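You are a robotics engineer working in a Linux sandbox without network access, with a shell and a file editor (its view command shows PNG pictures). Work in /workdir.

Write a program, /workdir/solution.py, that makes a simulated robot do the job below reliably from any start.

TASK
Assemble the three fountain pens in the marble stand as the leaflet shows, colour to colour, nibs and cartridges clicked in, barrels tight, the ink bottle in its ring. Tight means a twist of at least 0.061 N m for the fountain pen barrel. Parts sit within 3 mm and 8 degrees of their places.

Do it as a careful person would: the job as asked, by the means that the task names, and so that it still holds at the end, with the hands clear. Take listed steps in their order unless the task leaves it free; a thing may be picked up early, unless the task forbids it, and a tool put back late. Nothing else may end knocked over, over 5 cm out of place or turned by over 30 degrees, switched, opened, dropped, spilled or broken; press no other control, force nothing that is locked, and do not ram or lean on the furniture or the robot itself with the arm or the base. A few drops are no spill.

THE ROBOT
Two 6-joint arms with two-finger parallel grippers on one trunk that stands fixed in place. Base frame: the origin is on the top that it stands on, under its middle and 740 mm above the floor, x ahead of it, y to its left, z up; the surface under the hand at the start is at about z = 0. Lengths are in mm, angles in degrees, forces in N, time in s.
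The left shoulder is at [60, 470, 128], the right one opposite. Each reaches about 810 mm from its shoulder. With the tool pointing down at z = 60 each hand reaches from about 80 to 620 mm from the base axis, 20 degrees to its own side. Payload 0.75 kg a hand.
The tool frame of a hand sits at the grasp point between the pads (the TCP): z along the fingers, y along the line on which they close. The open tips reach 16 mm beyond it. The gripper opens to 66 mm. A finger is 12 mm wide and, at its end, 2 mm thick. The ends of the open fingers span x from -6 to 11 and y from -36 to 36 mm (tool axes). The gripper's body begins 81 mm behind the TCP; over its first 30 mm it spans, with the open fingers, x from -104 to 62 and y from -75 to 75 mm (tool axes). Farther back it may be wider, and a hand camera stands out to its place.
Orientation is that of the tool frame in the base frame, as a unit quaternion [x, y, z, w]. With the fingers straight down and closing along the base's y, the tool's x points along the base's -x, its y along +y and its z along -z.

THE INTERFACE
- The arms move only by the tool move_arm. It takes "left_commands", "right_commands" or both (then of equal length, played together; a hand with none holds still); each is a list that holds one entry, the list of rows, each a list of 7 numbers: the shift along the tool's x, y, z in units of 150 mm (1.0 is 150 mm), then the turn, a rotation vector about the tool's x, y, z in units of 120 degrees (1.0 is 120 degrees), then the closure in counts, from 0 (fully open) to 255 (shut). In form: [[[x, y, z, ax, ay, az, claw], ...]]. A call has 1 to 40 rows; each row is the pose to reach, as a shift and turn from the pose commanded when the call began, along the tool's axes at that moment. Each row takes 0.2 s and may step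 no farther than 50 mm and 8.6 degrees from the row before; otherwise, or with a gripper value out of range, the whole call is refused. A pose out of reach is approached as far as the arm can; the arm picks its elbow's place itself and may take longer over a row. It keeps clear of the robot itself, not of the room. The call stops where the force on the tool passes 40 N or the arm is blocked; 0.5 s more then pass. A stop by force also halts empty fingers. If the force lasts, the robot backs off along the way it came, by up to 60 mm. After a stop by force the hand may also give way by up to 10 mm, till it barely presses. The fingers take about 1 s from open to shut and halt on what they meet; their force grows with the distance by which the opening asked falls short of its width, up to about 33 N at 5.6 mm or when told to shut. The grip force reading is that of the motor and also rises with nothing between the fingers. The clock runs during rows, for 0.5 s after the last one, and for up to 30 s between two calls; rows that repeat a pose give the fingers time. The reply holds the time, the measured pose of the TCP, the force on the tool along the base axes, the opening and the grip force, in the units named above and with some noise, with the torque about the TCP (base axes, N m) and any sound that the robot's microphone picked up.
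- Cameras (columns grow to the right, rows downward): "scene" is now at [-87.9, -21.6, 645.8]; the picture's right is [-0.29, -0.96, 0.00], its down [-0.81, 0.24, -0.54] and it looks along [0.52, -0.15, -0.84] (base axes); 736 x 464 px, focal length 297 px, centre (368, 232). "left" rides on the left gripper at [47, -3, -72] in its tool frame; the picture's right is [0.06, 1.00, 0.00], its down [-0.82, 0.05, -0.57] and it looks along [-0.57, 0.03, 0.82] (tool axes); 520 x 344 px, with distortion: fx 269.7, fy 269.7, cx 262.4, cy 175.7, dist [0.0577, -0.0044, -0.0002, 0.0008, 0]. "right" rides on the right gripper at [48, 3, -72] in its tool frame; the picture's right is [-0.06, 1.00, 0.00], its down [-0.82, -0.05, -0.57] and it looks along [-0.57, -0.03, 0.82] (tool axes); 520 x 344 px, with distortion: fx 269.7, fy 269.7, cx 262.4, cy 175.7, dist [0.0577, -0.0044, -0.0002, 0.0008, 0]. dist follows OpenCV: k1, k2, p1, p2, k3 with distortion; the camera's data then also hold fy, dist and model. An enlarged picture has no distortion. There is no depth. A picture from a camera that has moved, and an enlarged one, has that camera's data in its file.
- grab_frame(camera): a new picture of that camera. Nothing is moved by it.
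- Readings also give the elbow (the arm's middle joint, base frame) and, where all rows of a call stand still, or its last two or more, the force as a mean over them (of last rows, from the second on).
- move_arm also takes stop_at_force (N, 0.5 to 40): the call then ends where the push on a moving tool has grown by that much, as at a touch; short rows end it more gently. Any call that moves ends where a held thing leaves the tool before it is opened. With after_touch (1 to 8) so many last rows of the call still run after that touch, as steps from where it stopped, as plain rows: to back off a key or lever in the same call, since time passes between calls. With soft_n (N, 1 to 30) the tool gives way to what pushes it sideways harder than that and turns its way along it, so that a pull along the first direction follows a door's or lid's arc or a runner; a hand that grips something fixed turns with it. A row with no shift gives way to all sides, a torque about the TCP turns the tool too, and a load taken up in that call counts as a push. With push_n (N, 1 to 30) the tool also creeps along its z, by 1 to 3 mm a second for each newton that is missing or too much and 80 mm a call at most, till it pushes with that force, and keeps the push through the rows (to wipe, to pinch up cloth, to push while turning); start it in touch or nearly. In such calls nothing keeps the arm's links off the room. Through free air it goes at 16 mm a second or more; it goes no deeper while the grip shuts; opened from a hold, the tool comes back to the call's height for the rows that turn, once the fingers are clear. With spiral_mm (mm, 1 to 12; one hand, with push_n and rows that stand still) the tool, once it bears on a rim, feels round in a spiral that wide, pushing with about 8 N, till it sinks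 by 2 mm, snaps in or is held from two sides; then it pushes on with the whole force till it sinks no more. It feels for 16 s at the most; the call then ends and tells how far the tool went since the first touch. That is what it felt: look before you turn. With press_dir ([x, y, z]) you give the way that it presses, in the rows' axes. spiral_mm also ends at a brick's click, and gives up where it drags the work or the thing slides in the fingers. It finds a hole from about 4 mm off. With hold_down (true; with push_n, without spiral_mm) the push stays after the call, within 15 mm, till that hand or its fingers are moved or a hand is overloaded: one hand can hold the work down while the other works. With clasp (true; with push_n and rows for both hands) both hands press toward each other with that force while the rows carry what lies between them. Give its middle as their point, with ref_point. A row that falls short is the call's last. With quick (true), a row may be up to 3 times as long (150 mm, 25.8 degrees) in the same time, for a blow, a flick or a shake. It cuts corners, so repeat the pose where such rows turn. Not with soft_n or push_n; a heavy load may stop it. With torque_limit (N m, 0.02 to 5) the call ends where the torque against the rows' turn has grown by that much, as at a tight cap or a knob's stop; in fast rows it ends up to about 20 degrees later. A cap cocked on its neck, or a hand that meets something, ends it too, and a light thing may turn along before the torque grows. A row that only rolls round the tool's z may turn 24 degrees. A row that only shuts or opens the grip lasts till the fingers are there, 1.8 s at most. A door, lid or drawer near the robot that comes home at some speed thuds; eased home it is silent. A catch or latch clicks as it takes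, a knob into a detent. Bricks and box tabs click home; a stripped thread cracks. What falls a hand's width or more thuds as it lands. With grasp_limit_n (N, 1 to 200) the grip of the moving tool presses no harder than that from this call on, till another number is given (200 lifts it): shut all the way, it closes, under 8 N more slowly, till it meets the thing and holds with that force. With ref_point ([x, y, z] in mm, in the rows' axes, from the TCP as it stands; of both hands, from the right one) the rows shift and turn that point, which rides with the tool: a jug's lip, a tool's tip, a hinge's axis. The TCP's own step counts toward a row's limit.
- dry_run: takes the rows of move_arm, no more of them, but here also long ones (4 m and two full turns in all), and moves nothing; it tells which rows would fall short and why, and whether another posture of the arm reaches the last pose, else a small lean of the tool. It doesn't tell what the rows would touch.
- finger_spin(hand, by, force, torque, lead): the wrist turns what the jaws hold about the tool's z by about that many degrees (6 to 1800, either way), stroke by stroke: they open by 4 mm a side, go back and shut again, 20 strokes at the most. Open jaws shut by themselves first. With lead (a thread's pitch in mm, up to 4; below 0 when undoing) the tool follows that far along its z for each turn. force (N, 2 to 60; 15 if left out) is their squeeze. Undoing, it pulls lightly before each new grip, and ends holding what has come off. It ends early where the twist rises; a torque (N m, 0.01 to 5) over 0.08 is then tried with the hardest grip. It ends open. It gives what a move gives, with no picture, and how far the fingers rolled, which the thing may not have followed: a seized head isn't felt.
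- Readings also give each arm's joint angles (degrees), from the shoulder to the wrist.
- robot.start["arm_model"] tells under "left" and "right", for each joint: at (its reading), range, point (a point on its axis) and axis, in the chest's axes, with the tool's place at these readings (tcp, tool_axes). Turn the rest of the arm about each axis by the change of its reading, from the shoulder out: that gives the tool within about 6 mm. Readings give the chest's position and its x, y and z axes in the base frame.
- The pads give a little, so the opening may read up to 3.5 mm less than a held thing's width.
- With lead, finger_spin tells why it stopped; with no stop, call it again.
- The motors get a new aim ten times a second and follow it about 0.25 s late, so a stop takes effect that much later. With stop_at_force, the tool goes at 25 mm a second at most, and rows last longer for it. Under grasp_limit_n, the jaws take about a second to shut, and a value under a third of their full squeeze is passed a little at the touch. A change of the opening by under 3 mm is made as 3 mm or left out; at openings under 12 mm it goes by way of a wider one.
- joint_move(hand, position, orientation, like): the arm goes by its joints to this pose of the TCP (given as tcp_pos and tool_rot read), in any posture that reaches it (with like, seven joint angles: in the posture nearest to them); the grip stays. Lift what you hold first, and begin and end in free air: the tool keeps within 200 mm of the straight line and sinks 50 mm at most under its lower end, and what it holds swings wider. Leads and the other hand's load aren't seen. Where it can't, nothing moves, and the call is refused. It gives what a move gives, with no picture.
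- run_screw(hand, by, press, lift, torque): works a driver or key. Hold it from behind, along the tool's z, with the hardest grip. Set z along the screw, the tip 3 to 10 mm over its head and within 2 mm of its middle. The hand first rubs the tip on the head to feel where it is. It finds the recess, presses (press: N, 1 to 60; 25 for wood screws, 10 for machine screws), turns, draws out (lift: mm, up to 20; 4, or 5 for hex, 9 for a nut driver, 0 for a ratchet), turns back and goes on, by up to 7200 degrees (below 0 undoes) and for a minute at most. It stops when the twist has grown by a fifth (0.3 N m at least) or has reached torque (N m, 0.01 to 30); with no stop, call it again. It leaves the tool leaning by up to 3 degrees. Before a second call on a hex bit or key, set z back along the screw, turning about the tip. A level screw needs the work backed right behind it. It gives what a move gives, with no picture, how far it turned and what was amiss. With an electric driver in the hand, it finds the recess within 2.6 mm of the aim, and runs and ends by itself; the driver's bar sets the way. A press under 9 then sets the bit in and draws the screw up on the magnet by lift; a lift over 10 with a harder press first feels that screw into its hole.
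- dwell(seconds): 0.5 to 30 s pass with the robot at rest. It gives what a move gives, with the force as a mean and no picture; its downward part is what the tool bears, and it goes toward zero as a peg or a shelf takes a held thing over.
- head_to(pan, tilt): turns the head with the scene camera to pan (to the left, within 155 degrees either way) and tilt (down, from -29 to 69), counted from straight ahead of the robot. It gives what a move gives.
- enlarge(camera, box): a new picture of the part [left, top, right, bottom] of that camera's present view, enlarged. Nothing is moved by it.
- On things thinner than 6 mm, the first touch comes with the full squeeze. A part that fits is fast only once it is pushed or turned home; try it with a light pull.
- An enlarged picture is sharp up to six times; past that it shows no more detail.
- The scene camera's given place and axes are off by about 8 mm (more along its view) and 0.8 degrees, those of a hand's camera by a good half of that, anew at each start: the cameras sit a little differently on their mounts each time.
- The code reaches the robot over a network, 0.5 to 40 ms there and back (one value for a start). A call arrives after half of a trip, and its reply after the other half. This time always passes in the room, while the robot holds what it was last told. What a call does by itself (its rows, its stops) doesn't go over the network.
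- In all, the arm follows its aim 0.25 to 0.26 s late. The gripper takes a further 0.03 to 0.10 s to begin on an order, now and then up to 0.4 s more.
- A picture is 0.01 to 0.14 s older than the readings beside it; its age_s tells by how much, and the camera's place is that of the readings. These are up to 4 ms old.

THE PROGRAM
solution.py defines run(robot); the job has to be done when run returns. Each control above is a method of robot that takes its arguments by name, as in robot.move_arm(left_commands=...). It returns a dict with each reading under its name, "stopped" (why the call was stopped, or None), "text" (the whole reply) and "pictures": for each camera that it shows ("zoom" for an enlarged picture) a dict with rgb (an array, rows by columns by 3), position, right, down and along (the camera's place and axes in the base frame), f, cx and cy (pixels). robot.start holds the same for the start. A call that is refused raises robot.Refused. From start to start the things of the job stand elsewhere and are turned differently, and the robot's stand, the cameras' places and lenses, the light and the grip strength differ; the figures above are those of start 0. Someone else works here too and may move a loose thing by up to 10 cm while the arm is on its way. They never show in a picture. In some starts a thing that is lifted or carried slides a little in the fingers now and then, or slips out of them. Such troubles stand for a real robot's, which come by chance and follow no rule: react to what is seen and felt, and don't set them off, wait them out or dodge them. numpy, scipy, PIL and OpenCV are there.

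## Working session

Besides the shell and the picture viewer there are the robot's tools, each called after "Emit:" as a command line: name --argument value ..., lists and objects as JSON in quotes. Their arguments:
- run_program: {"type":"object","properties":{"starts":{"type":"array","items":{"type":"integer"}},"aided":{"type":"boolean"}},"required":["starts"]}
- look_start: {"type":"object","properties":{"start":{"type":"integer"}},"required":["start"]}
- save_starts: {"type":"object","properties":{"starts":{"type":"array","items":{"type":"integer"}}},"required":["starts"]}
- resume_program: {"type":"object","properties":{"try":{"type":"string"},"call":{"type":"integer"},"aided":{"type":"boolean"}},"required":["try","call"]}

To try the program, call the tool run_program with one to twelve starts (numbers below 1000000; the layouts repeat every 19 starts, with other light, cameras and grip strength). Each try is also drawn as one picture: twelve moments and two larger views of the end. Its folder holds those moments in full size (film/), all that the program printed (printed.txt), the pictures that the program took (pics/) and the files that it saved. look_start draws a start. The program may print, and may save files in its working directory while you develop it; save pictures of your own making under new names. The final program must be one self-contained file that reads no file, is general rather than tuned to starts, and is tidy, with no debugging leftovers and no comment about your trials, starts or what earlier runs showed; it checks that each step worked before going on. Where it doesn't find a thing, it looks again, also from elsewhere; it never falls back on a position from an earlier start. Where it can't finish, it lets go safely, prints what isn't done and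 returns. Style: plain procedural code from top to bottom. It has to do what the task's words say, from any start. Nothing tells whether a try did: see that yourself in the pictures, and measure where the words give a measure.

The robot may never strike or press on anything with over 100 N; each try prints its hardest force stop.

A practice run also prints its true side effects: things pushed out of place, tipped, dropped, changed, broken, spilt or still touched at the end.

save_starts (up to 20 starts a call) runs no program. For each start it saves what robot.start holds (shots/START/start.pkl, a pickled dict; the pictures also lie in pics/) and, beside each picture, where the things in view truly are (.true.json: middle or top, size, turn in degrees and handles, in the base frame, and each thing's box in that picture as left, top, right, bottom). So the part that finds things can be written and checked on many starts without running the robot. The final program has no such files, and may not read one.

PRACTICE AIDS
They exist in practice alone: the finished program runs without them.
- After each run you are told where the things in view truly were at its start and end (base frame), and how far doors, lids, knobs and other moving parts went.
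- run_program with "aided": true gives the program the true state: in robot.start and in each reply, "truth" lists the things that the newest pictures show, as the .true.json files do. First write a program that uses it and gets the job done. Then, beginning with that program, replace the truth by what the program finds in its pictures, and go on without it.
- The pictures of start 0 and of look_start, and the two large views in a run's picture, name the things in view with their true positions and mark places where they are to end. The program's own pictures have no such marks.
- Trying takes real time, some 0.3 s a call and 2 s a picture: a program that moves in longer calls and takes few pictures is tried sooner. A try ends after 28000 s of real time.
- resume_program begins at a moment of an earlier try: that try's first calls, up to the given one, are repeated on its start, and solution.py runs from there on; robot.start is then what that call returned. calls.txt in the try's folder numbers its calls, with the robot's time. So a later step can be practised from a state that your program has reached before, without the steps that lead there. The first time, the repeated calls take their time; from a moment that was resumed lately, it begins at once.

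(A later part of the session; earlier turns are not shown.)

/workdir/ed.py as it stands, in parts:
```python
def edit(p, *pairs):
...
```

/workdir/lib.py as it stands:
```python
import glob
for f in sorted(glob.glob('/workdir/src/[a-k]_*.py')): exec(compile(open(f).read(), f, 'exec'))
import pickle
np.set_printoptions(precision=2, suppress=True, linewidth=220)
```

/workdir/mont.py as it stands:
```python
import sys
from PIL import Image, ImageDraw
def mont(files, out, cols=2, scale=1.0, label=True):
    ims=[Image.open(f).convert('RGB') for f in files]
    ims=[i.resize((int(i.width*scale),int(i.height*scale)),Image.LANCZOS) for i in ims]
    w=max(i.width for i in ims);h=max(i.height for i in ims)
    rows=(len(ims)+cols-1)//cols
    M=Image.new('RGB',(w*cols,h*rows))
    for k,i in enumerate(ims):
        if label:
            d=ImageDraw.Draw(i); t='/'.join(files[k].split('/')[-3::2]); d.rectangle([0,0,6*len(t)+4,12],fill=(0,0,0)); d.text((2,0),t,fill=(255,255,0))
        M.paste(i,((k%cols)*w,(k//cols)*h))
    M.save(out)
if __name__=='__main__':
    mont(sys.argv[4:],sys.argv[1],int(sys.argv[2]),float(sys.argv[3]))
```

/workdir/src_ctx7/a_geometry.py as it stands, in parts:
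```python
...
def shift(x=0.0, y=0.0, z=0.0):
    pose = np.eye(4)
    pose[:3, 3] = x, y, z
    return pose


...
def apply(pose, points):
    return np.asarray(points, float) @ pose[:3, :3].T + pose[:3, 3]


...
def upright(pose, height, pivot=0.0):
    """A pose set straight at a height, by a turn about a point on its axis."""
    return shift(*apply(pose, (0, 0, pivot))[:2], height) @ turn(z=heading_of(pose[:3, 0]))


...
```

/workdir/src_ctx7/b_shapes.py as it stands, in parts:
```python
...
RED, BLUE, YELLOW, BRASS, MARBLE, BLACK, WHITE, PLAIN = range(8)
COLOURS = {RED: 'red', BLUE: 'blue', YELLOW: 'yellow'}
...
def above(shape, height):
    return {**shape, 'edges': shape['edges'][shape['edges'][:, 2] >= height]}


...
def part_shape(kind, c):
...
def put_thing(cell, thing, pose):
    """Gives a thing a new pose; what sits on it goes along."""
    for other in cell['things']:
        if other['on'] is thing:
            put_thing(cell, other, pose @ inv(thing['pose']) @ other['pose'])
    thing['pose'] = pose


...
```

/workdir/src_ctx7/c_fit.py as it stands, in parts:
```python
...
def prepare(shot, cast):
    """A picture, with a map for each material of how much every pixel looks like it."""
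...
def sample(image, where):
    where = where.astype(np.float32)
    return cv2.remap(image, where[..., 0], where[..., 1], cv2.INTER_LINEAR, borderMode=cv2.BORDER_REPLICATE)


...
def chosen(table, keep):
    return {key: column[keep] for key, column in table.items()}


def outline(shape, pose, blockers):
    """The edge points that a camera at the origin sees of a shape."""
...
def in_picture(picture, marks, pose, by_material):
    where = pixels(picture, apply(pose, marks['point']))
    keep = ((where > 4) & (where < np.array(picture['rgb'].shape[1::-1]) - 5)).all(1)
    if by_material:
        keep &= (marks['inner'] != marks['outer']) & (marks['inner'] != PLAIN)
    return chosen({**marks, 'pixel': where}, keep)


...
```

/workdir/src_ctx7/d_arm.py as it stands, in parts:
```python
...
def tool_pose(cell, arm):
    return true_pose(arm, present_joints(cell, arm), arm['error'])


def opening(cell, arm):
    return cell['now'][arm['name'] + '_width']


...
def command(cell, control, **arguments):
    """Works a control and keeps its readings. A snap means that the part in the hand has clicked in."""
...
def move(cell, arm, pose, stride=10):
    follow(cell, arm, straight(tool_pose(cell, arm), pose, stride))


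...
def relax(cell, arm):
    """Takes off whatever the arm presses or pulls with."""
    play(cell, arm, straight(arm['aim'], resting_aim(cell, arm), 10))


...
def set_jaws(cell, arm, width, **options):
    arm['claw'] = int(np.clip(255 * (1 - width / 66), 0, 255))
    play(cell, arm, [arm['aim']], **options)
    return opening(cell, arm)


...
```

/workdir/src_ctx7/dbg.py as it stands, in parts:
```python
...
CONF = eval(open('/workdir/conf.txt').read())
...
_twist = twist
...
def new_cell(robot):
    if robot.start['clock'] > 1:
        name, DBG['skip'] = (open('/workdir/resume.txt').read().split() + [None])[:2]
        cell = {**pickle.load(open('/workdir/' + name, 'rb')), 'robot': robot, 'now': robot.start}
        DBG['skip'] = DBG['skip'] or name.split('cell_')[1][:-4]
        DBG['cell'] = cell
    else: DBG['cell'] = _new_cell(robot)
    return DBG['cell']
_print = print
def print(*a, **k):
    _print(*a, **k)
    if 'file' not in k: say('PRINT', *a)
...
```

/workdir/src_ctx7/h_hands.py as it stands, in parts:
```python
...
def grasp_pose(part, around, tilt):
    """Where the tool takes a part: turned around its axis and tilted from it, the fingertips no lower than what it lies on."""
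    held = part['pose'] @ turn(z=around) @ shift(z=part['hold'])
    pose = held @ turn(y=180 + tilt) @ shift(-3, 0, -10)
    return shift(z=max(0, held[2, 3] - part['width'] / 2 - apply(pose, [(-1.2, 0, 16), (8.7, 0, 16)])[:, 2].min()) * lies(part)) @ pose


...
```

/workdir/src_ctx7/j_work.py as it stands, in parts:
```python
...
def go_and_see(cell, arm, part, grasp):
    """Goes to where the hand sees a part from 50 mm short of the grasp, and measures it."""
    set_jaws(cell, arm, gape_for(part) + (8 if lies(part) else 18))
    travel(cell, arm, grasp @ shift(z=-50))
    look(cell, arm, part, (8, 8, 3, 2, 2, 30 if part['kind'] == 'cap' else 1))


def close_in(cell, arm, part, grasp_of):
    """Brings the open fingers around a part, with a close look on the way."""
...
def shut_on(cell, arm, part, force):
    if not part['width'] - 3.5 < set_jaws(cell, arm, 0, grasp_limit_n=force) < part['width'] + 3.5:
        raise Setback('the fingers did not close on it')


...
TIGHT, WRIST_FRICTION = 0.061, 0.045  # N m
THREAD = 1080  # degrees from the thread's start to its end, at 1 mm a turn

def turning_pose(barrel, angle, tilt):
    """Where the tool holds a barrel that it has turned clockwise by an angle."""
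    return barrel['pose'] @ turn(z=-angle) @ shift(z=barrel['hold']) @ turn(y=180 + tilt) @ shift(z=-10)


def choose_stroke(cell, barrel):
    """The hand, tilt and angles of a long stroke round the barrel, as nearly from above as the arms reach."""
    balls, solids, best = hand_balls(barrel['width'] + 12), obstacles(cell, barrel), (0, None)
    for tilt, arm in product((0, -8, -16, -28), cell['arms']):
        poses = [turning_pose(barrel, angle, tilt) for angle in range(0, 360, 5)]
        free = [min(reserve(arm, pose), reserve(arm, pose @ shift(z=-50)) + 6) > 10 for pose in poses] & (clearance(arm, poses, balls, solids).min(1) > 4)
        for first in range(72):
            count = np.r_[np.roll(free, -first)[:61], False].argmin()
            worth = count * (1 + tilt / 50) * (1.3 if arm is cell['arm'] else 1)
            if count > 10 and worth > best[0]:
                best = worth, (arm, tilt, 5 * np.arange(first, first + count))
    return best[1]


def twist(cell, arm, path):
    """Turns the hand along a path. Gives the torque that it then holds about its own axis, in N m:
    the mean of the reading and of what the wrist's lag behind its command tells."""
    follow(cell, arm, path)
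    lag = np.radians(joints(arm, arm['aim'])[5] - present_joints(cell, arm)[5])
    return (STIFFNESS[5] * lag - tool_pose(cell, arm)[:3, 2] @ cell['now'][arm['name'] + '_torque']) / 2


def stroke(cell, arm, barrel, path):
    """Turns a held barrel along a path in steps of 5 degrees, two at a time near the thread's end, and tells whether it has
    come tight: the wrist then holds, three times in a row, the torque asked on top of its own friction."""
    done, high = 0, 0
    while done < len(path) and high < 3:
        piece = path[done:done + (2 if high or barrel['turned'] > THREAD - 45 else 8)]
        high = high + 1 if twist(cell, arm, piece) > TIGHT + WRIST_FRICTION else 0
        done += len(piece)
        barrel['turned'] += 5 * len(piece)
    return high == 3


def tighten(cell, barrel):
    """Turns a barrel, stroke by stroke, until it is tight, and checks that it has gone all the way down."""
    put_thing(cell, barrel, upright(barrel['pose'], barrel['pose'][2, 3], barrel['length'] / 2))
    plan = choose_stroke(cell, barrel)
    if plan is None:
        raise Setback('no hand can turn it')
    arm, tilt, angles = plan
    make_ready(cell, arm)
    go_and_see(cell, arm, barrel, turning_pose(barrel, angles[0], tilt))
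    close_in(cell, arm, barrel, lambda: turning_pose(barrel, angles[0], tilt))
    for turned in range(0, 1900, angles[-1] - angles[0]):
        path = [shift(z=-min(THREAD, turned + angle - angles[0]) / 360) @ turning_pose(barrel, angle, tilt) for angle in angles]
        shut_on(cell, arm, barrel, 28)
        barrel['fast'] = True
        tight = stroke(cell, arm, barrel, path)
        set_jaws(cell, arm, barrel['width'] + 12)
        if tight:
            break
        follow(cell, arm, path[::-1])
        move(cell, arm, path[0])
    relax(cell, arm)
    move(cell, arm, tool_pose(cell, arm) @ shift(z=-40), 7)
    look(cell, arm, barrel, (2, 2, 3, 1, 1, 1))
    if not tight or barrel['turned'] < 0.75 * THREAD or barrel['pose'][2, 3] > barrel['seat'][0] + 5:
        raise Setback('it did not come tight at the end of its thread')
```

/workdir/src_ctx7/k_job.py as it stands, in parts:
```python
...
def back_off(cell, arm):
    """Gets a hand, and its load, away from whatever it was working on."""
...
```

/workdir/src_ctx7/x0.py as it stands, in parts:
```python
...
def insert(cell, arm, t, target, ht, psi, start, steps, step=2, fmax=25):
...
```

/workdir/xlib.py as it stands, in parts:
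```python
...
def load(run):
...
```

View /workdir/runs/035_start62/film.png

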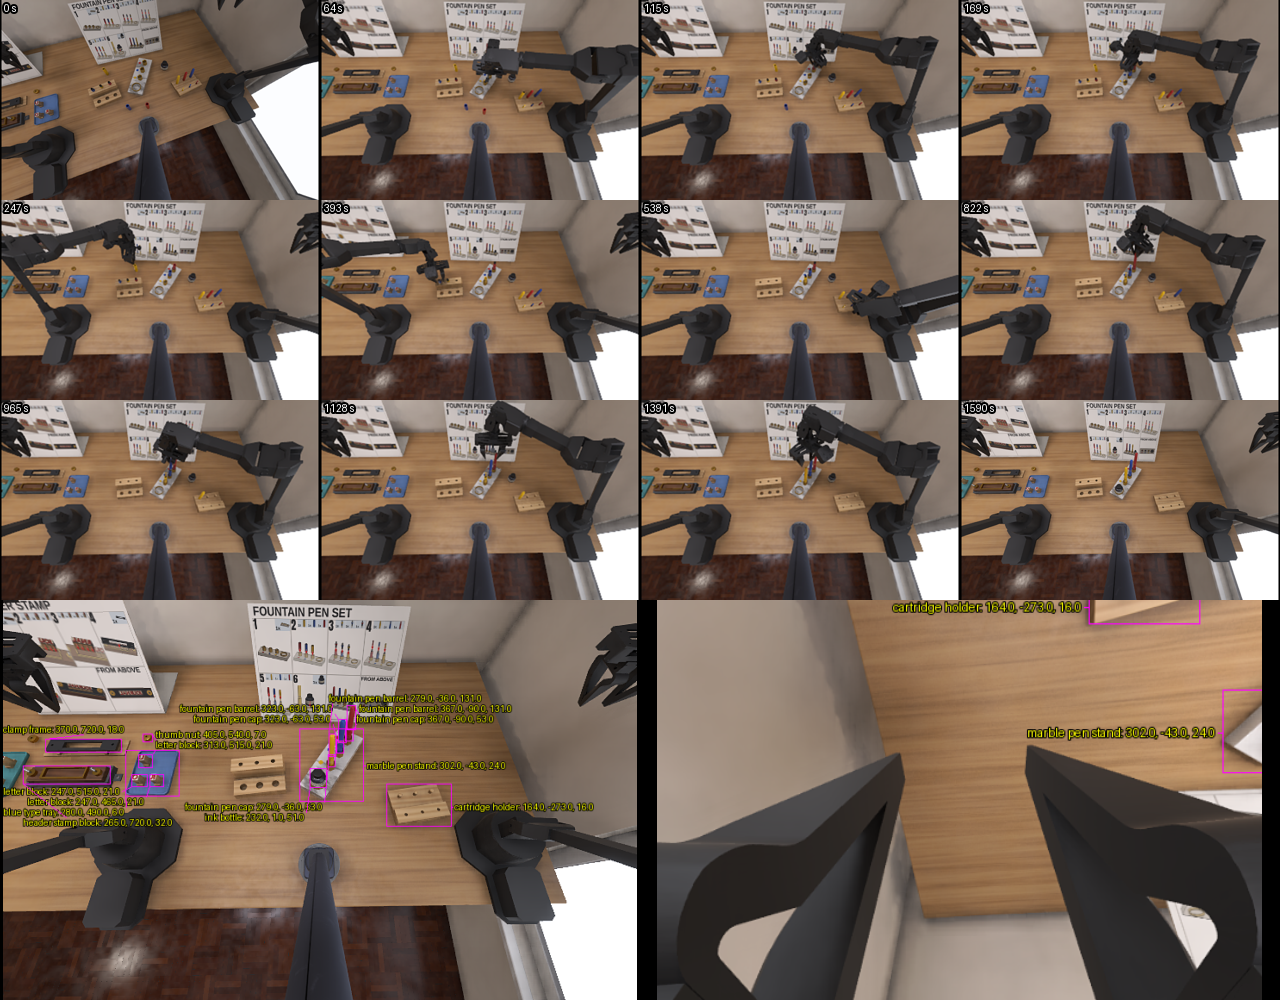

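```bash
cd /workdir; awk '$2>1130 && $2<1400' runs/035_start62/calls.txt | awk '{printf "%s:%s:%s ", $1, int($2), substr($4,1,4)} END {print ""}' | fold -w 220; ls runs/035_start62/pics | tail -70 | grep png | tr '\n' ' '
```

```text
634:1134:move 635:1134:enla 636:1134:enla 637:1136:move 638:1137:move 639:1139:move 640:1139:enla 641:1140:move 642:1142:move 643:1143:move 644:1144:move 645:1146:move 646:1147:move 647:1148:move 648:1150:move 649:1157:m
ove 650:1157:enla 651:1158:enla 652:1160:move 653:1161:move 654:1163:move 655:1164:move 656:1165:move 657:1166:move 658:1168:move 659:1169:move 660:1170:move 661:1171:move 662:1172:move 663:1174:move 664:1175:move 665:11
76:move 666:1178:move 667:1179:move 668:1181:move 669:1183:move 670:1184:move 671:1185:move 672:1187:move 673:1187:enla 674:1189:move 675:1196:move 676:1200:move 677:1200:enla 678:1202:move 679:1203:move 680:1204:move 68
1:1204:enla 682:1206:move 683:1207:move 684:1208:move 685:1209:move 686:1211:move 687:1212:move 688:1214:move 689:1216:move 690:1218:move 691:1221:move 692:1223:move 693:1225:move 694:1228:move 695:1230:move 696:1232:mov
e 697:1233:move 698:1240:move 699:1246:move 700:1247:move 701:1248:move 702:1250:move 703:1253:move 704:1255:move 705:1257:move 706:1260:move 707:1262:move 708:1264:move 709:1266:move 710:1267:move 711:1275:move 712:1281
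:move 713:1281:move 714:1283:move 715:1285:move 716:1288:move 717:1290:move 718:1292:move 719:1295:move 720:1297:move 721:1299:move 722:1301:move 723:1302:move 724:1310:move 725:1315:move 726:1316:move 727:1318:move 728:
1320:move 729:1322:move 730:1325:move 731:1327:move 732:1328:move 733:1329:move 734:1331:move 735:1332:move 736:1333:move 737:1334:move 738:1336:move 739:1337:dwel 740:1338:move 741:1339:join 742:1340:move 743:1341:move 
744:1343:move 745:1344:join 746:1346:move 747:1353:move 748:1356:move 749:1356:enla 750:1358:move 751:1359:move 752:1361:move 753:1361:enla 754:1363:move 755:1364:move 756:1365:move 757:1367:move 758:1368:move 759:1369:m
ove 760:1371:move 761:1372:move 762:1373:move 763:1375:move 764:1376:move 765:1378:move 766:1379:dwel 767:1380:move 768:1381:join 769:1381:move 770:1383:move 771:1385:move 772:1385:join 773:1388:move 774:1390:move 775:13
91:enla 776:1392:move 777:1394:move 778:1395:move 779:1395:enla 780:1397:move 781:1398:move 
615_zoom.png 619_zoom.png 623_zoom.png 685_zoom.png 689_zoom.png 690_zoom.png 694_zoom.png 704_zoom.png 705_zoom.png 727_zoom.png 732_zoom.png 736_zoom.png 806_zoom.png 810_zoom.png 833_zoom.png 837_zoom.png 859_zoom.png 863_zoom.png 885_zoom.png 889_zoom.png 905_zoom.png 908_zoom.png 909_zoom.png 920_zoom.png 921_zoom.png 922_zoom.png 923_zoom.png 926_zoom.png 927_zoom.png 930_zoom.png 931_zoom.png 935_zoom.png 947_zoom.png 948_zoom.png 961_zoom.png 
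```

```bash
cd /workdir; ./build.sh dbg.py
```

```text
(no output)
```

Emit:
run_program --starts '[62,57,58]' --aided true

```text
start 62: the program ran to its end; ended at 1437 s after 776 calls; force stops 0; side effects: none; picture: runs/036_start62/film.png
truly, at the start (base frame, mm): marble pen stand middle [302.0, -43.0, 24.0], turned 148.0 degrees; fountain pen cap middle [107.0, -26.0, 29.0], turned -50.0 degrees; fountain pen cap middle [131.0, 69.0, 29.0], turned 30.0 degrees; fountain pen cap middle [387.0, 142.0, 29.0], turned -58.0 degrees; ink bottle middle [318.0, -198.0, 27.0], turned 5.0 degrees; nib section middle [283.0, 127.0, 44.0], turned 96.0 degrees; ink cartridge middle [141.0, -322.0, 37.0], turned 98.0 degrees; fountain pen barrel middle [191.0, -269.0, 57.0], turned 98.0 degrees; nib section middle [273.0, 216.0, 44.0], turned 96.0 degrees; fountain pen barrel middle [198.0, -314.0, 57.0], turned 98.0 degrees; nib section middle [278.0, 171.0, 44.0], turned 96.0 degrees; fountain pen barrel middle [184.0, -225.0, 57.0], turned 98.0 degrees; letter block middle [313.0, 515.0, 21.0], turned -90.0 degrees; thumb nut middle [405.0, 540.0, 7.0], turned 90.0 degrees; blue type tray middle [280.0, 490.0, 6.0], turned -90.0 degrees; letter block middle [247.0, 465.0, 21.0], turned -90.0 degrees
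truly, at the end (base frame, mm): marble pen stand middle [302.0, -43.0, 24.0], turned 148.0 degrees; fountain pen cap middle [367.0, -90.0, 53.0], turned 88.0 degrees; fountain pen cap middle [323.0, -63.0, 53.0], turned -156.0 degrees; fountain pen cap middle [279.0, -36.0, 53.0], turned -96.0 degrees; ink bottle middle [232.0, 0.0, 51.0], turned -130.0 degrees; fountain pen barrel middle [367.0, -90.0, 131.0], turned -112.0 degrees; fountain pen barrel middle [323.0, -63.0, 131.0], turned -116.0 degrees; fountain pen barrel middle [279.0, -36.0, 131.0], turned 63.0 degrees; letter block middle [247.0, 465.0, 21.0], turned -90.0 degrees; letter block middle [247.0, 515.0, 21.0], turned -90.0 degrees; letter block middle [313.0, 515.0, 21.0], turned -90.0 degrees; blue type tray middle [280.0, 490.0, 6.0], turned -90.0 degrees; thumb nut middle [405.0, 540.0, 7.0], turned 90.0 degrees; cartridge holder middle [164.0, -274.0, 16.0], turned -82.0 degrees; header stamp block middle [265.0, 720.0, 32.0], turned -90.0 degrees; clamp frame middle [370.0, 720.0, 18.0], turned -90.0 degrees
The three pens and the bottle are in the stand.

start 57: the program ran to its end; ended at 1483 s after 774 calls; force stops 0; side effects: none; picture: runs/036_start57/film.png
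truly, at the start (base frame, mm): marble pen stand middle [226.0, -106.0, 24.0], turned 169.0 degrees; fountain pen cap middle [418.0, 46.0, 29.0], turned -61.0 degrees; fountain pen cap middle [136.0, 99.0, 29.0], turned -67.0 degrees; fountain pen cap middle [102.0, 194.0, 29.0], turned -6.0 degrees; ink bottle middle [392.0, -366.0, 27.0], turned -49.0 degrees; nib section middle [404.0, 182.0, 44.0], turned 109.0 degrees; ink cartridge middle [119.0, -323.0, 37.0], turned 105.0 degrees; fountain pen barrel middle [163.0, -265.0, 57.0], turned 105.0 degrees; nib section middle [374.0, 266.0, 44.0], turned 109.0 degrees; ink cartridge middle [108.0, -279.0, 37.0], turned 105.0 degrees; fountain pen barrel middle [174.0, -308.0, 57.0], turned 105.0 degrees; nib section middle [389.0, 224.0, 44.0], turned 109.0 degrees; ink cartridge middle [96.0, -236.0, 37.0], turned 105.0 degrees; fountain pen barrel middle [151.0, -221.0, 57.0], turned 105.0 degrees; nib holder middle [361.0, 214.0, 27.0], turned -71.0 degrees; fountain pen leaflet middle [581.0, -112.0, 133.0], turned -87.0 degrees
truly, at the end (base frame, mm): marble pen stand middle [226.0, -106.0, 24.0], turned 169.0 degrees; fountain pen cap middle [304.0, -126.0, 53.0], turned -134.0 degrees; fountain pen cap middle [253.0, -117.0, 53.0], turned 105.0 degrees; fountain pen cap middle [202.0, -107.0, 53.0], turned -133.0 degrees; ink bottle middle [145.0, -90.0, 51.0], turned -149.0 degrees; fountain pen barrel middle [304.0, -126.0, 131.0], turned 105.0 degrees; nib section middle [253.0, -117.0, 72.0], turned -40.0 degrees; fountain pen barrel middle [253.0, -117.0, 131.0], turned -90.0 degrees; fountain pen barrel middle [202.0, -107.0, 131.0], turned -29.0 degrees; letter block middle [247.0, 465.0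, 21.0], turned -90.0 degrees; letter block middle [247.0, 515.0, 21.0], turned -90.0 degrees; letter block middle [313.0, 515.0, 21.0], turned -90.0 degrees; blue type tray middle [280.0, 490.0, 6.0], turned -90.0 degrees; thumb nut middle [405.0, 540.0, 7.0], turned 90.0 degrees; cartridge holder middle [137.0, -272.0, 16.0], turned -75.0 degrees; header stamp block middle [265.0, 720.0, 32.0], turned -90.0 degrees
The three pens and the bottle are in the stand.

start 58: the program ran to its end; ended at 1447 s after 778 calls; force stops 0; side effects: none; picture: runs/036_start58/film.png
truly, at the start (base frame, mm): marble pen stand middle [294.0, -30.0, 24.0], turned -89.0 degrees; fountain pen cap middle [152.0, 173.0, 29.0], turned -117.0 degrees; fountain pen cap middle [168.0, -119.0, 29.0], turned -53.0 degrees; fountain pen cap middle [83.0, 0.0, 29.0], turned 92.0 degrees; ink bottle middle [430.0, -2.0, 27.0], turned -28.0 degrees; nib section middle [323.0, 185.0, 44.0], turned 80.0 degrees; ink cartridge middle [86.0, -274.0, 37.0], turned 85.0 degrees; fountain pen barrel middle [147.0, -235.0, 57.0], turned 85.0 degrees; nib section middle [339.0, 274.0, 44.0], turned 80.0 degrees; ink cartridge middle [90.0, -229.0, 37.0], turned 85.0 degrees; fountain pen barrel middle [143.0, -280.0, 57.0], turned 85.0 degrees; nib section middle [331.0, 229.0, 44.0], turned 80.0 degrees; ink cartridge middle [94.0, -185.0, 37.0], turned 85.0 degrees; fountain pen barrel middle [151.0, -190.0, 57.0], turned 85.0 degrees; letter block middle [313.0, 515.0, 21.0], turned -90.0 degrees; thumb nut middle [405.0, 540.0, 7.0], turned 90.0 degrees
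truly, at the end (base frame, mm): marble pen stand middle [294.0, -30.0, 24.0], turned -89.0 degrees; fountain pen cap middle [298.0, 50.0, 53.0], turned 147.0 degrees; fountain pen cap middle [299.0, -2.0, 53.0], turned -149.0 degrees; fountain pen cap middle [300.0, -54.0, 53.0], turned 26.0 degrees; ink bottle middle [296.0, -112.0, 51.0], turned -12.0 degrees; fountain pen barrel middle [298.0, 50.0, 131.0], turned -159.0 degrees; fountain pen barrel middle [299.0, -2.0, 131.0], turned -5.0 degrees; fountain pen barrel middle [300.0, -54.0, 131.0], turned 50.0 degrees; letter block middle [247.0, 465.0, 21.0], turned -90.0 degrees; letter block middle [247.0, 515.0, 21.0], turned -90.0 degrees; letter block middle [313.0, 515.0, 21.0], turned -90.0 degrees; blue type tray middle [280.0, 490.0, 6.0], turned -90.0 degrees; thumb nut middle [405.0, 540.0, 7.0], turned 90.0 degrees; header stamp block middle [265.0, 720.0, 32.0], turned -90.0 degrees; nib holder middle [301.0, 235.0, 27.0], turned -100.0 degrees; cartridge holder middle [120.0, -232.0, 16.0], turned -95.0 degrees
The three pens and the bottle are in the stand.
```

```bash
cd /workdir; awk '/=== yellow barrel/,/=== bottle/' runs/036_start62/trace.txt | cut -c1-220; cd runs/035_start62/pics; python3 /workdir/mont.py /workdir/tmp/m.png 4 0.6 727_zoom.png 732_zoom.png 736_zoom.png 806_zoom.png 810_zoom.png 833_zoom.png 837_zoom.png 859_zoom.png 863_zoom.png 885_zoom.png 889_zoom.png 905_zoom.png
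```

```text
[630] === yellow barrel t=1145 real 529
[630]   plan_grasp right around 0 tilt 0 cost 0.0
[634]   look #74 yellow barrel m0.89 L80 moved [-2.1 -2.3  1.7] lean [-0.6  0.1] yaw -0.1 est-true [ 2.9  3.6 -1.7] tilt 0
[634]   plan_grasp right around 0 tilt 0 cost 0.0
[638]   look #75 yellow barrel m0.96 L86 moved [ 0.2  0.1 -0.3] lean [-0.5  0.1] yaw 0.0 est-true [ 3.   3.8 -1.9] tilt 0
[644]   creep left 0.1: -0.1,-0.9,-2 0.1,-0.6,0 0.2,-0.4,-0 0.2,-0.1,1 0.4,0.0,-0
[646]   side_view off [-11.3 -11.3   4. ] worth 206
[648]   look #76 yellow cap m0.78 L241 moved [-1.9  0.9  0.8] lean [-0.4  0. ] yaw 0.5 est-true [0.5 6.3 0.8] tilt 0
[649]   load #77 m0.90 tip moved [-0.4  0.2 -0.3] turn [-0.3 -0.1  0.1] est-true [1.2 5.  0.2] tilt 0
[667]   creep left 5.7: 1.2,-1.1,0 -0.3,-0.3,0 -0.1,0.0,-0 -0.9,0.7,1 -0.6,0.4,-1 -0.5,0.6,-0 0.6,0.4,2 0.3,-0.9,0 0.8,-0.9,2 1.5,1.2,-1 -0.7,0.4,-2 -0.9,-0.3,0 -0.9,0.3,0 -0.7,0.2,-0 0.6,0.9,-1 -0.1,-0.9,-3 -0.9,-2.4,-6
[667]   lower [-0.5  2.6  2.7  0.8  0.  -0.1] F [ 4.3 10.2 16. ] w 14.4 g 34
[671]   look #78 yellow barrel m0.81 L132 moved [-0.2 -0.3  0.6] lean [-0.2  0.1] yaw -0.4 est-true [-0.3  6.6  1.2] tilt 0
[671]   choose_stroke ('right', 0, np.int64(300))
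[675]   look #79 yellow barrel m0.73 L130 moved [ 2.1  0.5 -0.1] lean [-0.9 -0.7] yaw -0.0 est-true [2.4 7.6 1.1] tilt 0
[679]   look #80 yellow barrel m0.81 L134 moved [ 0.4 -0.  -0.2] lean [-0.1 -0.4] yaw 0.0 est-true [2.2 7.4 0.8] tilt 0
[685]   creep left 0.1: 1.4,-0.5,-2 1.2,-0.3,1 1.2,-0.2,-1 -0.2,-0.1,-1 -0.8,-0.8,-0
[694]   stroke False 40:2 40:12 40:35 40:26 40:34 40:61 40:7 25:23 z 159.5 F [-4.  -7.9 -3.7] w 14.4 g 26
[707]   stroke False 40:45 40:28 40:6 40:44 40:50 40:80 40:18 25:32 z 158.5 F [2.6 7.  5.7] w 14.4 g 24
[720]   stroke False 40:48 40:25 40:18 40:2 40:10 40:18 40:33 25:10 z 157.5 F [ 7.4 15.3  4. ] w 14.4 g 24
[736]   stroke True 40:14 40:43 40:45 40:76 10:74 10:53 10:77 10:97 10:152 10:145 10:159 z 159.1 F [-0.6  0.   0.3] w 14.0 g 25
[740]   look #81 yellow barrel m0.78 L132 moved [-2.5 -1.  -3.1] lean [ 1.  -0.3] yaw -0.1 est-true [-1.   6.3  0.7] tilt 0
[740] saved bottle
[740] === bottle t=1354 real 626
```

View /workdir/tmp/m.png

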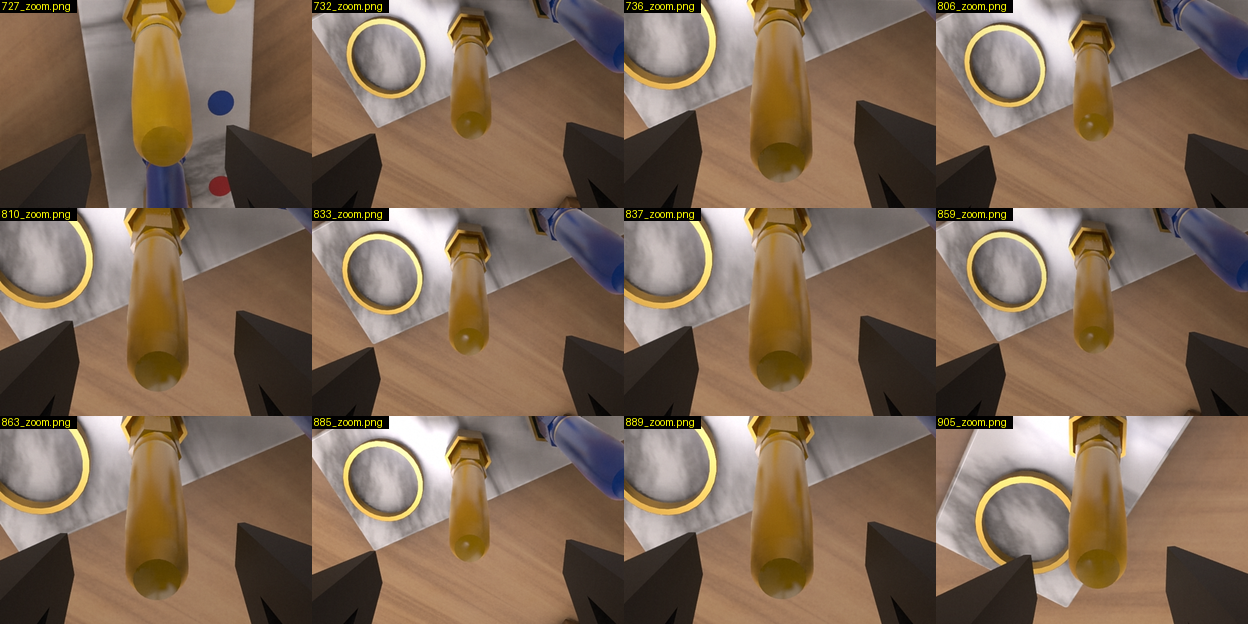

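```bash
cd /workdir; cat src/x4.py | head -30; cat > src/x5.py <<'E'

def _run(robot):
    cell = new_cell(robot)
    for colour, dx, dz in CONF['trials']:
        barrel = [p for p in cell['parts'] if p['kind'] == 'barrel' and p['colour'] == colour][0]
        put_thing(cell, barrel, upright(barrel['pose'], barrel['pose'][2, 3], barrel['length'] / 2))
        arm, tilt, angles = choose_stroke(cell, barrel)
        pose = lambda a: turning_pose(barrel, a, tilt) @ shift(-dx, 0, dz)
        out = []
        try:
            go_and_see(cell, arm, barrel, pose(angles[0]))
            close_in(cell, arm, barrel, lambda: pose(angles[0]))
            shut_on(cell, arm, barrel, 28)
            for k in range(0, min(len(angles) - 1, 24), 2):
                v = _twist(cell, arm, [pose(a) for a in angles[k:k + 2]])
                o = apply(inv(tool_pose(cell, arm)), apply(barrel['pose'], (0, 0, 50)))
                out.append('%d(%.1f,%.1f,%.1f)' % (1000 * v, o[0], o[1], opening(cell, arm)))
            set_jaws(cell, arm, barrel['width'] + 12); relax(cell, arm); move(cell, arm, tool_pose(cell, arm) @ shift(z=-40), 7)
        except Setback as s:
            out.append('OFF'); command(cell, 'dwell', seconds=1); back_off(cell, arm); arm['tried'] = []
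        _print(colour, dx, dz, tilt, *out)
E
echo "{'trials': [(2,0,0),(2,3,0),(2,0,0),(2,3,0),(2,0,6),(2,1.5,6),(0,0,0),(0,3,0),(1,0,0),(1,3,0)]}" > conf.txt; ./build.sh dbg.py x5.py; echo runs/036_start62/cell_bottle.pkl > resume.txt
```

```text
def _run(robot):
    cell = new_cell(robot); part = [p for p in cell['parts'] if name_of(p).replace(' ', '_') == DBG['skip']][0]
    fetch(cell, part); arm = cell['arm']; target = target_of(cell, part)
    put_thing(cell, target, upright(target['pose'], 24, target['length']))
    cost, yaw = best_turn(arm, part, part['grip'], seat_of(cell, part), obstacles(cell))
    top = start = part['entry'] + 13
    travel(cell, arm, side_view(cell, arm, target, seat_of(cell, part) @ turn(z=yaw) @ shift(z=top) @ inv(part['grip'])))
    def rel(seat): return to_twist(inv(seat) @ tool_pose(cell, arm) @ part['grip'])[:3]
    for mode, ahead, aside in CONF['trials']:
        load = tool_pose(cell, arm) @ part['grip']
        look(cell, arm, target, (4, 4, 2, 1, 1, 2), [shift(z=load[2, 3] - 3 - 92 + 24 - target['pose'][2, 3]) @ target['pose']] * (start != top))
        look_at_load(cell, arm)
        if target['pose'][2, 3] > 29:
            print('HANGS', target['pose'][2, 3]); put_thing(cell, target, home); grip = part['grip']
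            lower(cell, arm, seat0, 15); relax(cell, arm); h = rel(seat0)[2]
            move(cell, arm, seat0 @ turn(z=50) @ shift(z=h) @ inv(grip), 3); move(cell, arm, seat0 @ turn(z=50) @ shift(z=19) @ inv(grip), 3); move(cell, arm, seat0 @ shift(z=20) @ inv(grip), 3)
            continue
        home = target['pose']
        seat0 = seat_of(cell, part) @ turn(z=yaw); seat = shift(*tool_pose(cell, arm)[:2, :2] @ (ahead, aside)) @ seat0
        h = lower(cell, arm, seat, start); out = '%s %.1f %.1f: h %.1f' % (mode, ahead, aside, h); grip = part['grip']
        if h > 7:
            if mode == 'spiral':
                relax(cell, arm)
                r = command(cell, 'move_arm', **{arm['name'] + '_commands': [[[0] * 6 + [255]] * 3]}, push_n=4, spiral_mm=3, press_dir=(-tool_pose(cell, arm)[:3, :3].T @ seat[:3, 2]).tolist())
                say(r['text'][-500:]); arm['aim'] = resting_aim(cell, arm); out += ' -> %s %s' % (rel(seat0), r['stopped'])
            if mode == 'roll':
                aim = arm['aim']; out += ' %s' % rel(seat0)
                for a in (8, 16):
                    play(cell, arm, [aim @ turn(z=a * v) for v in (0.5, 1, .5, 0, -.5, -1, -.5, 0)]); out += ' %s' % rel(seat0)
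                    if rel(seat0)[2] < 7.5: break
```

Emit:
resume_program --try "runs/036_start62" --call 740 --aided true

```text
start 62: the program ran to its end; ended at 1704 s after 266 calls; force stops 0; side effects: none; picture: runs/037_start62/film.png
truly, at the start (base frame, mm): marble pen stand middle [302.0, -43.0, 24.0], turned 148.0 degrees; fountain pen cap middle [107.0, -26.0, 29.0], turned -50.0 degrees; fountain pen cap middle [131.0, 69.0, 29.0], turned 30.0 degrees; fountain pen cap middle [387.0, 142.0, 29.0], turned -58.0 degrees; ink bottle middle [318.0, -198.0, 27.0], turned 5.0 degrees; nib section middle [283.0, 127.0, 44.0], turned 96.0 degrees; ink cartridge middle [141.0, -322.0, 37.0], turned 98.0 degrees; fountain pen barrel middle [191.0, -269.0, 57.0], turned 98.0 degrees; nib section middle [273.0, 216.0, 44.0], turned 96.0 degrees; fountain pen barrel middle [198.0, -314.0, 57.0], turned 98.0 degrees; nib section middle [278.0, 171.0, 44.0], turned 96.0 degrees; fountain pen barrel middle [184.0, -225.0, 57.0], turned 98.0 degrees; letter block middle [313.0, 515.0, 21.0], turned -90.0 degrees; thumb nut middle [405.0, 540.0, 7.0], turned 90.0 degrees; blue type tray middle [280.0, 490.0, 6.0], turned -90.0 degrees; letter block middle [247.0, 465.0, 21.0], turned -90.0 degrees
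truly, at the end (base frame, mm): marble pen stand middle [302.0, -43.0, 24.0], turned 148.0 degrees; fountain pen cap middle [367.0, -90.0, 53.0], turned 86.0 degrees; fountain pen cap middle [323.0, -63.0, 53.0], turned -156.0 degrees; fountain pen cap middle [279.0, -36.0, 53.0], turned -92.0 degrees; ink bottle middle [318.0, -198.0, 27.0], turned 5.0 degrees; nib section middle [367.0, -90.0, 72.0], turned 138.0 degrees; fountain pen barrel middle [367.0, -90.0, 131.0], turned -115.0 degrees; nib section middle [323.0, -63.0, 72.0], turned -165.0 degrees; fountain pen barrel middle [323.0, -63.0, 131.0], turned -117.0 degrees; nib section middle [279.0, -36.0, 72.0], turned 35.0 degrees; fountain pen barrel middle [279.0, -36.0, 131.0], turned 68.0 degrees; fountain pen leaflet middle [561.0, -30.0, 133.0], turned -93.0 degrees; nib holder middle [248.0, 168.0, 27.0], turned -84.0 degrees; letter block middle [247.0, 465.0, 21.0], turned -90.0 degrees; letter block middle [247.0, 515.0, 21.0], turned -90.0 degrees; letter block middle [313.0, 515.0, 21.0], turned -90.0 degrees
2 0 0 0 143(0.7,-0.6,14.0) 92(-1.2,-0.1,14.0) 63(-0.6,-0.6,12.2) OFF
2 3 0 0 27(3.7,0.0,14.8) 132(3.6,-0.5,14.8) 148(2.7,0.0,14.8) 170(3.0,-0.9,14.8) 73(2.5,-0.7,14.8) 151(2.1,-0.8,14.8) 163(2.6,-1.2,14.8) 83(3.1,-1.1,14.8) 157(3.3,-0.8,14.8) 150(3.5,-0.6,14.8) 122(3.7,-0.4,14.8) 154(3.4,-0.9,14.8)
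2 0 0 0 108(0.5,0.3,14.8) 120(-0.9,-0.4,14.4) 163(-1.0,-0.7,14.4) OFF
2 3 0 0 17(2.9,-0.0,14.8) 121(2.7,-0.6,14.4) 161(2.2,-0.5,14.4) 169(1.4,0.2,14.8) 127(1.6,-0.2,14.4) 181(2.6,-1.3,14.4) 182(2.6,-0.4,14.8) 89(2.0,0.3,14.8) 194(2.9,-0.4,14.4) 158(3.4,-0.5,14.8) 131(3.9,-0.6,14.4) 160(4.7,-0.5,14.4)
2 0 6 0 161(0.5,-0.2,14.4) 88(0.6,-0.5,14.4) 149(0.1,-0.5,14.4) 196(-0.8,-0.7,14.4) 152(-2.0,-0.9,14.0) 49(-2.8,-0.1,13.0) 110(-2.8,0.2,12.2) OFF
2 1.5 6 0 46(0.8,-0.2,14.8) 132(0.0,-0.3,14.8) 188(1.1,-0.8,14.8) 176(0.7,-0.8,14.8) 99(-0.8,-0.8,14.4) 80(-1.3,0.1,12.2) 80(-1.6,-0.2,5.8) OFF
0 0 0 0 50(-0.1,0.0,14.0) 161(-0.7,-0.0,14.0) 213(-1.0,-0.4,14.0) 141(-1.9,-0.5,13.7) -5(-3.0,0.1,10.8) OFF
0 3 0 0 39(1.5,0.5,14.4) 171(2.9,-0.4,14.4) 137(2.5,-0.4,14.8) 124(2.3,-0.7,14.4) 176(2.3,-0.6,14.4) 151(2.7,0.0,14.8) 111(1.8,0.2,14.4) 217(2.2,-0.3,14.4) 107(3.0,-0.0,14.8) 137(3.4,-0.2,14.4) 190(3.7,-0.7,14.4) 176(4.1,-0.8,14.8)
1 0 0 0 147(0.2,-0.8,14.4) 132(0.2,-1.0,14.4) 146(-0.7,-0.2,14.4) 87(-1.6,-0.7,14.0) OFF
1 3 0 0 46(3.8,-0.2,14.4) 206(3.7,-0.7,14.4) 167(3.7,-0.7,14.8) 145(2.4,-0.5,14.4) 166(2.5,-0.5,14.4) 181(2.4,-0.0,14.4) 119(2.9,-1.1,14.4) 156(3.1,-0.7,14.4) 182(3.7,-0.8,14.4) 119(3.9,-0.9,14.4) 183(3.4,-0.8,14.4) 198(3.5,-1.0,14.4)
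```

```bash
cd /workdir; cat > tmp/e.py <<'E'
import sys; sys.path.insert(0,'/workdir')
from ed import edit
edit('src/j_work.py',
(("def turning_pose(barrel, angle, tilt):","def choose_stroke"),""),
("poses = [turning_pose(barrel, angle, tilt) for angle","poses = [grasp_pose(barrel, -angle, tilt) for angle"),
("The hand, tilt and angles of a long stroke round","The hand, tilt and clockwise angles of a long stroke round"),
("""        piece = path[done:done + (2 if high or barrel['turned'] > THREAD - 45 else 8)]
        high = high + 1 if twist(cell, arm, piece) > TIGHT + WRIST_FRICTION else 0
        done += len(piece)
        barrel['turned'] += 5 * len(piece)
""","""        piece = path[done:done + (2 if barrel['turned'] > THREAD - 45 else 8)]
        torque = twist(cell, arm, piece)
        done += len(piece)
        barrel['turned'] += 5 * len(piece)
        high = high + 1 if torque > TIGHT + WRIST_FRICTION and barrel['turned'] > THREAD else 0
"""),
("come tight: the wrist then holds, three","come tight: past that end the wrist then holds, three"),
("go_and_see(cell, arm, barrel, turning_pose(barrel, angles[0], tilt))","go_and_see(cell, arm, barrel, grasp_pose(barrel, -angles[0], tilt))"),
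("lambda: turning_pose(barrel, angles[0], tilt))","lambda: grasp_pose(barrel, -angles[0], tilt))"),
("@ turning_pose(barrel, angle, tilt) for angle in angles]","@ grasp_pose(barrel, -angle, tilt) for angle in angles]"),
("if not tight or barrel['turned'] < 0.75 * THREAD or barrel","if not tight or barrel"))
E
cat ed.py; python3 tmp/e.py; sed -n '/^TIGHT/,$p' src/j_work.py | head -20; cd runs/035_start57; awk '$2>270 && $2<420' calls.txt | awk '{printf "%s:%s ", $1, substr($4,1,2)} END {print ""}' | fold -w 220; ls pics | grep png | sed -n 40,75p | tr '\n' ' '
```

```text
def edit(p, *pairs):
    s=open(p).read()
    for a,b in pairs:
        if isinstance(a,tuple):
            i=s.index(a[0]); j=s.index(a[1],i) if a[1] else len(s); s=s[:i]+b+s[j:]
        else:
            assert s.count(a)==1,(p,a,s.count(a)); s=s.replace(a,b)
    open(p,'w').write(s)
TIGHT, WRIST_FRICTION = 0.061, 0.045  # N m
THREAD = 1080  # degrees from the thread's start to its end, at 1 mm a turn


def choose_stroke(cell, barrel):
    """The hand, tilt and clockwise angles of a long stroke round the barrel, as nearly from above as the arms reach."""
    balls, solids, best = hand_balls(barrel['width'] + 12), obstacles(cell, barrel), (0, None)
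    for tilt, arm in product((0, -8, -16, -28), cell['arms']):
        poses = [grasp_pose(barrel, -angle, tilt) for angle in range(0, 360, 5)]
        free = [min(reserve(arm, pose), reserve(arm, pose @ shift(z=-50)) + 6) > 10 for pose in poses] & (clearance(arm, poses, balls, solids).min(1) > 4)
        for first in range(72):
            count = np.r_[np.roll(free, -first)[:61], False].argmin()
            worth = count * (1 + tilt / 50) * (1.3 if arm is cell['arm'] else 1)
            if count > 10 and worth > best[0]:
                best = worth, (arm, tilt, 5 * np.arange(first, first + count))
    return best[1]


def twist(cell, arm, path):
    """Turns the hand along a path. Gives the torque that it then holds about its own axis, in N m:
144:mo 145:en 146:en 147:mo 148:mo 149:mo 150:mo 151:mo 152:mo 153:mo 154:mo 155:mo 156:mo 157:mo 158:mo 159:mo 160:mo 161:mo 162:mo 163:mo 164:en 165:mo 166:mo 167:en 168:en 169:mo 170:mo 171:mo 172:mo 173:en 174:mo 175
:mo 176:mo 177:mo 178:mo 179:mo 180:mo 181:mo 182:mo 183:mo 184:en 185:en 186:en 187:en 188:en 189:en 190:en 191:en 192:en 193:en 194:en 195:en 196:en 197:en 198:en 199:en 200:dw 201:mo 202:mo 203:jo 204:mo 205:jo 206:mo
 207:mo 208:en 209:en 210:mo 211:mo 212:mo 213:mo 214:mo 215:mo 216:mo 217:mo 218:mo 219:mo 220:mo 221:mo 222:mo 223:mo 224:mo 225:mo 226:mo 227:mo 228:mo 229:mo 230:mo 231:mo 232:mo 233:mo 234:mo 235:en 236:mo 
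143_zoom.png 145_zoom.png 148_zoom.png 150_zoom.png 154_zoom.png 155_zoom.png 159_zoom.png 170_zoom.png 172_zoom.png 191_zoom.png 195_zoom.png 196_zoom.png 201_zoom.png 214_zoom.png 215_zoom.png 216_zoom.png 217_zoom.png 218_zoom.png 219_zoom.png 220_zoom.png 221_zoom.png 222_zoom.png 223_zoom.png 224_zoom.png 225_zoom.png 226_zoom.png 227_zoom.png 228_zoom.png 229_zoom.png 239_zoom.png 240_zoom.png 268_zoom.png 274_zoom.png 275_zoom.png 279_zoom.png 291_zoom.png 
```

```bash
cd /workdir/runs/035_start57/pics; python3 /workdir/mont.py /workdir/tmp/m.png 4 0.6 196_zoom.png 201_zoom.png 214_zoom.png 215_zoom.png 216_zoom.png 217_zoom.png 218_zoom.png 220_zoom.png 228_zoom.png 229_zoom.png 239_zoom.png 240_zoom.png; awk '/=== red nib/,/=== blue nib/' /workdir/runs/036_start57/trace.txt | cut -c1-200
```

```text
[164] === red nib t=300 real 170
[164]   plan_grasp left around 0 tilt -30 cost 3.9
[168]   look #28 red nib m0.79 L138 moved [ 2.8  1.9 -0.9] lean [-0.6  0.3] yaw 0.0 est-true [-18.9 -14.6  -0.9] tilt 0
[168]   plan_grasp left around 180 tilt 30 cost 4.1
[173]   look #29 red nib m0.90 L142 moved [ 0.8 -1.   0.9] lean [0.  0.6] yaw 0.1 est-true [-18.4 -15.7   0. ] tilt 0
[179]   creep left -1.2: 1.2,0.0,-0 0.4,0.7,0 -0.7,1.1,-1 0.4,0.2,-0 1.1,-1.4,2
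[181]   side_view off [-18.4  18.4   4. ] worth 168
[183]   look #30 red cap m0.99 L140 moved [-1.1 -1.3 -0. ] lean [0.4 0.2] yaw 0.3 est-true [-23.  -14.4  -0. ] tilt 0
[184]   load #31 m0.89 tip moved [-0.8  0.1 -0. ] turn [-0.1 -0.  -0.1] est-true [-22.1 -13.    0.4] tilt 0
[204]   creep left 4.2: 2.0,0.2,-0 0.7,-0.5,-0 -0.3,0.1,-0 -0.1,-0.1,2 -0.4,-0.6,3 -1.0,0.2,-1 -0.0,-0.1,1 -0.9,-0.6,-2 -1.4,2.8,-5 1.0,-1.7,4 1.2,0.5,-1 0.7,-0.5,1 0.4,1.1,0 0.5,-0.9,0 0.0,1.5,-2 -1.
[204]   lower [ 1.3  0.   1.2 -0.2 -0.3  0. ] F [-1.2  3.   6.7] w 13.9 g 33
[205]     heard: snap
[205]   push 8 N [-2.5 -0.1 -0.1 -1.2  1.   0.5] F [  4.8 -10.1  14. ] w 13.9 g 33
[209]   look #32 red nib m0.90 L146 moved [-0.1 -3.   0.5] lean [0.4 0.5] yaw 0.0 est-true [-23.  -14.1   0.8] tilt 0
[209] saved blue_nib
[209] === blue nib t=375 real 200
```

View /workdir/tmp/m.png

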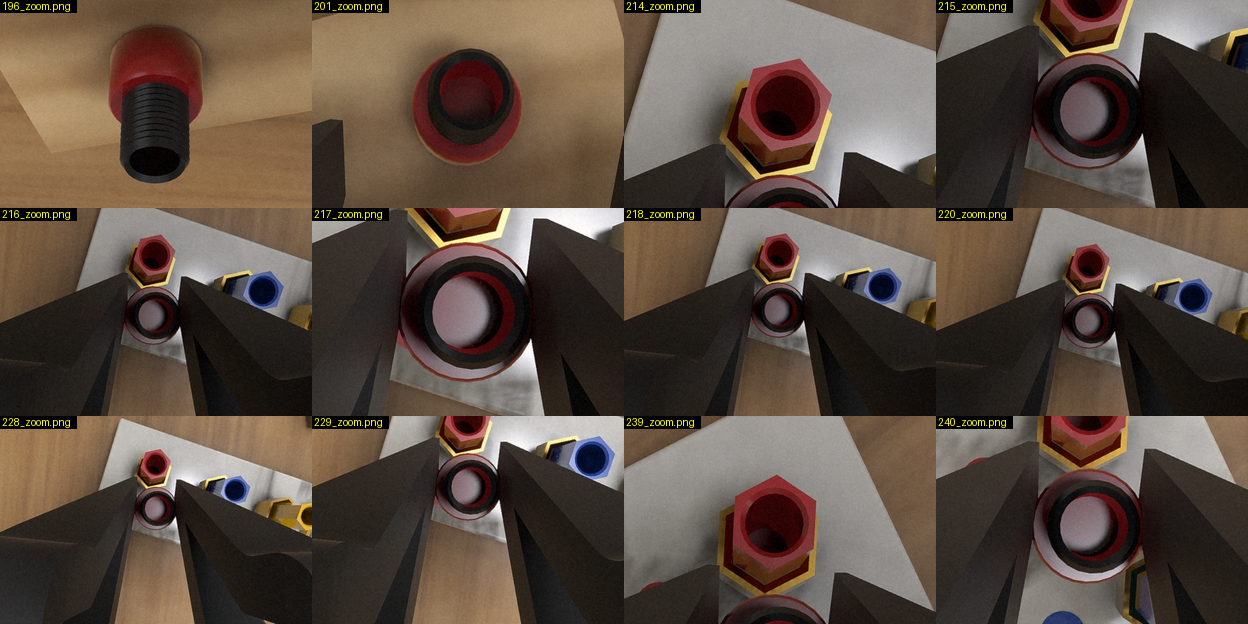

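```bash
cd /workdir; cat > c2.py <<'E'
from lib import *
import glob,sys
rows=[]
for f in sorted(sum([glob.glob(d+'/m_*.pkl') for d in sys.argv[1:]],[])):
    m=pickle.load(open(f,'rb'))
    if m['kind'] in('stand','bottle'): continue
    shot,cast=m['shots'][-1]; p=prepare(shot,cast); pose=m['result']
    shape=part_shape(m['kind'],m['colour']); shape=shape if m['held'] else above(shape,m['sunk'])
    marks=in_picture(p,outline(shape,pose,m['blockers']),pose,False); marks=chosen(marks,marks['inner']<=YELLOW)
    if not len(marks['point']): continue
    inside=(marks['pixel']-0.8*p['f']/norm(pose[:3,3])*marks['normal'])[None]
    s=[sample(p['maps'][c],inside).mean() for c in COLOURS]; own=s.pop(m['colour'])
    rows.append((own,max(s),m['kind'],m['colour'],m['held'],f[5:]))
a=np.array([r[:2] for r in rows]); print(len(a),np.percentile(a[:,0],[0,1,5,25,50]).round(2),np.percentile(a[:,1],[50,95,99,100]).round(2))
for r in sorted(rows,key=lambda r:r[0]-r[1])[:8]: print('%.2f %.2f'%r[:2],*r[2:])
E
python3 c2.py runs/036_start* runs/030_start3[24678] runs/030_start4*
```

```text
834 [0.27 0.31 0.43 0.62 0.73] [0.   0.05 0.09 0.16]
0.27 0.13 nib 0 True 036_start57/m_031.pkl
0.30 0.09 nib 0 True 030_start38/m_027.pkl
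0.30 0.04 cap 2 False 030_start34/m_074.pkl
0.31 0.03 cap 2 False 030_start47/m_076.pkl
0.28 0.00 barrel 2 False 030_start41/m_078.pkl
0.28 0.00 barrel 2 False 030_start43/m_080.pkl
0.31 0.03 cap 2 False 030_start41/m_074.pkl
0.29 0.00 barrel 2 False 030_start36/m_076.pkl
```

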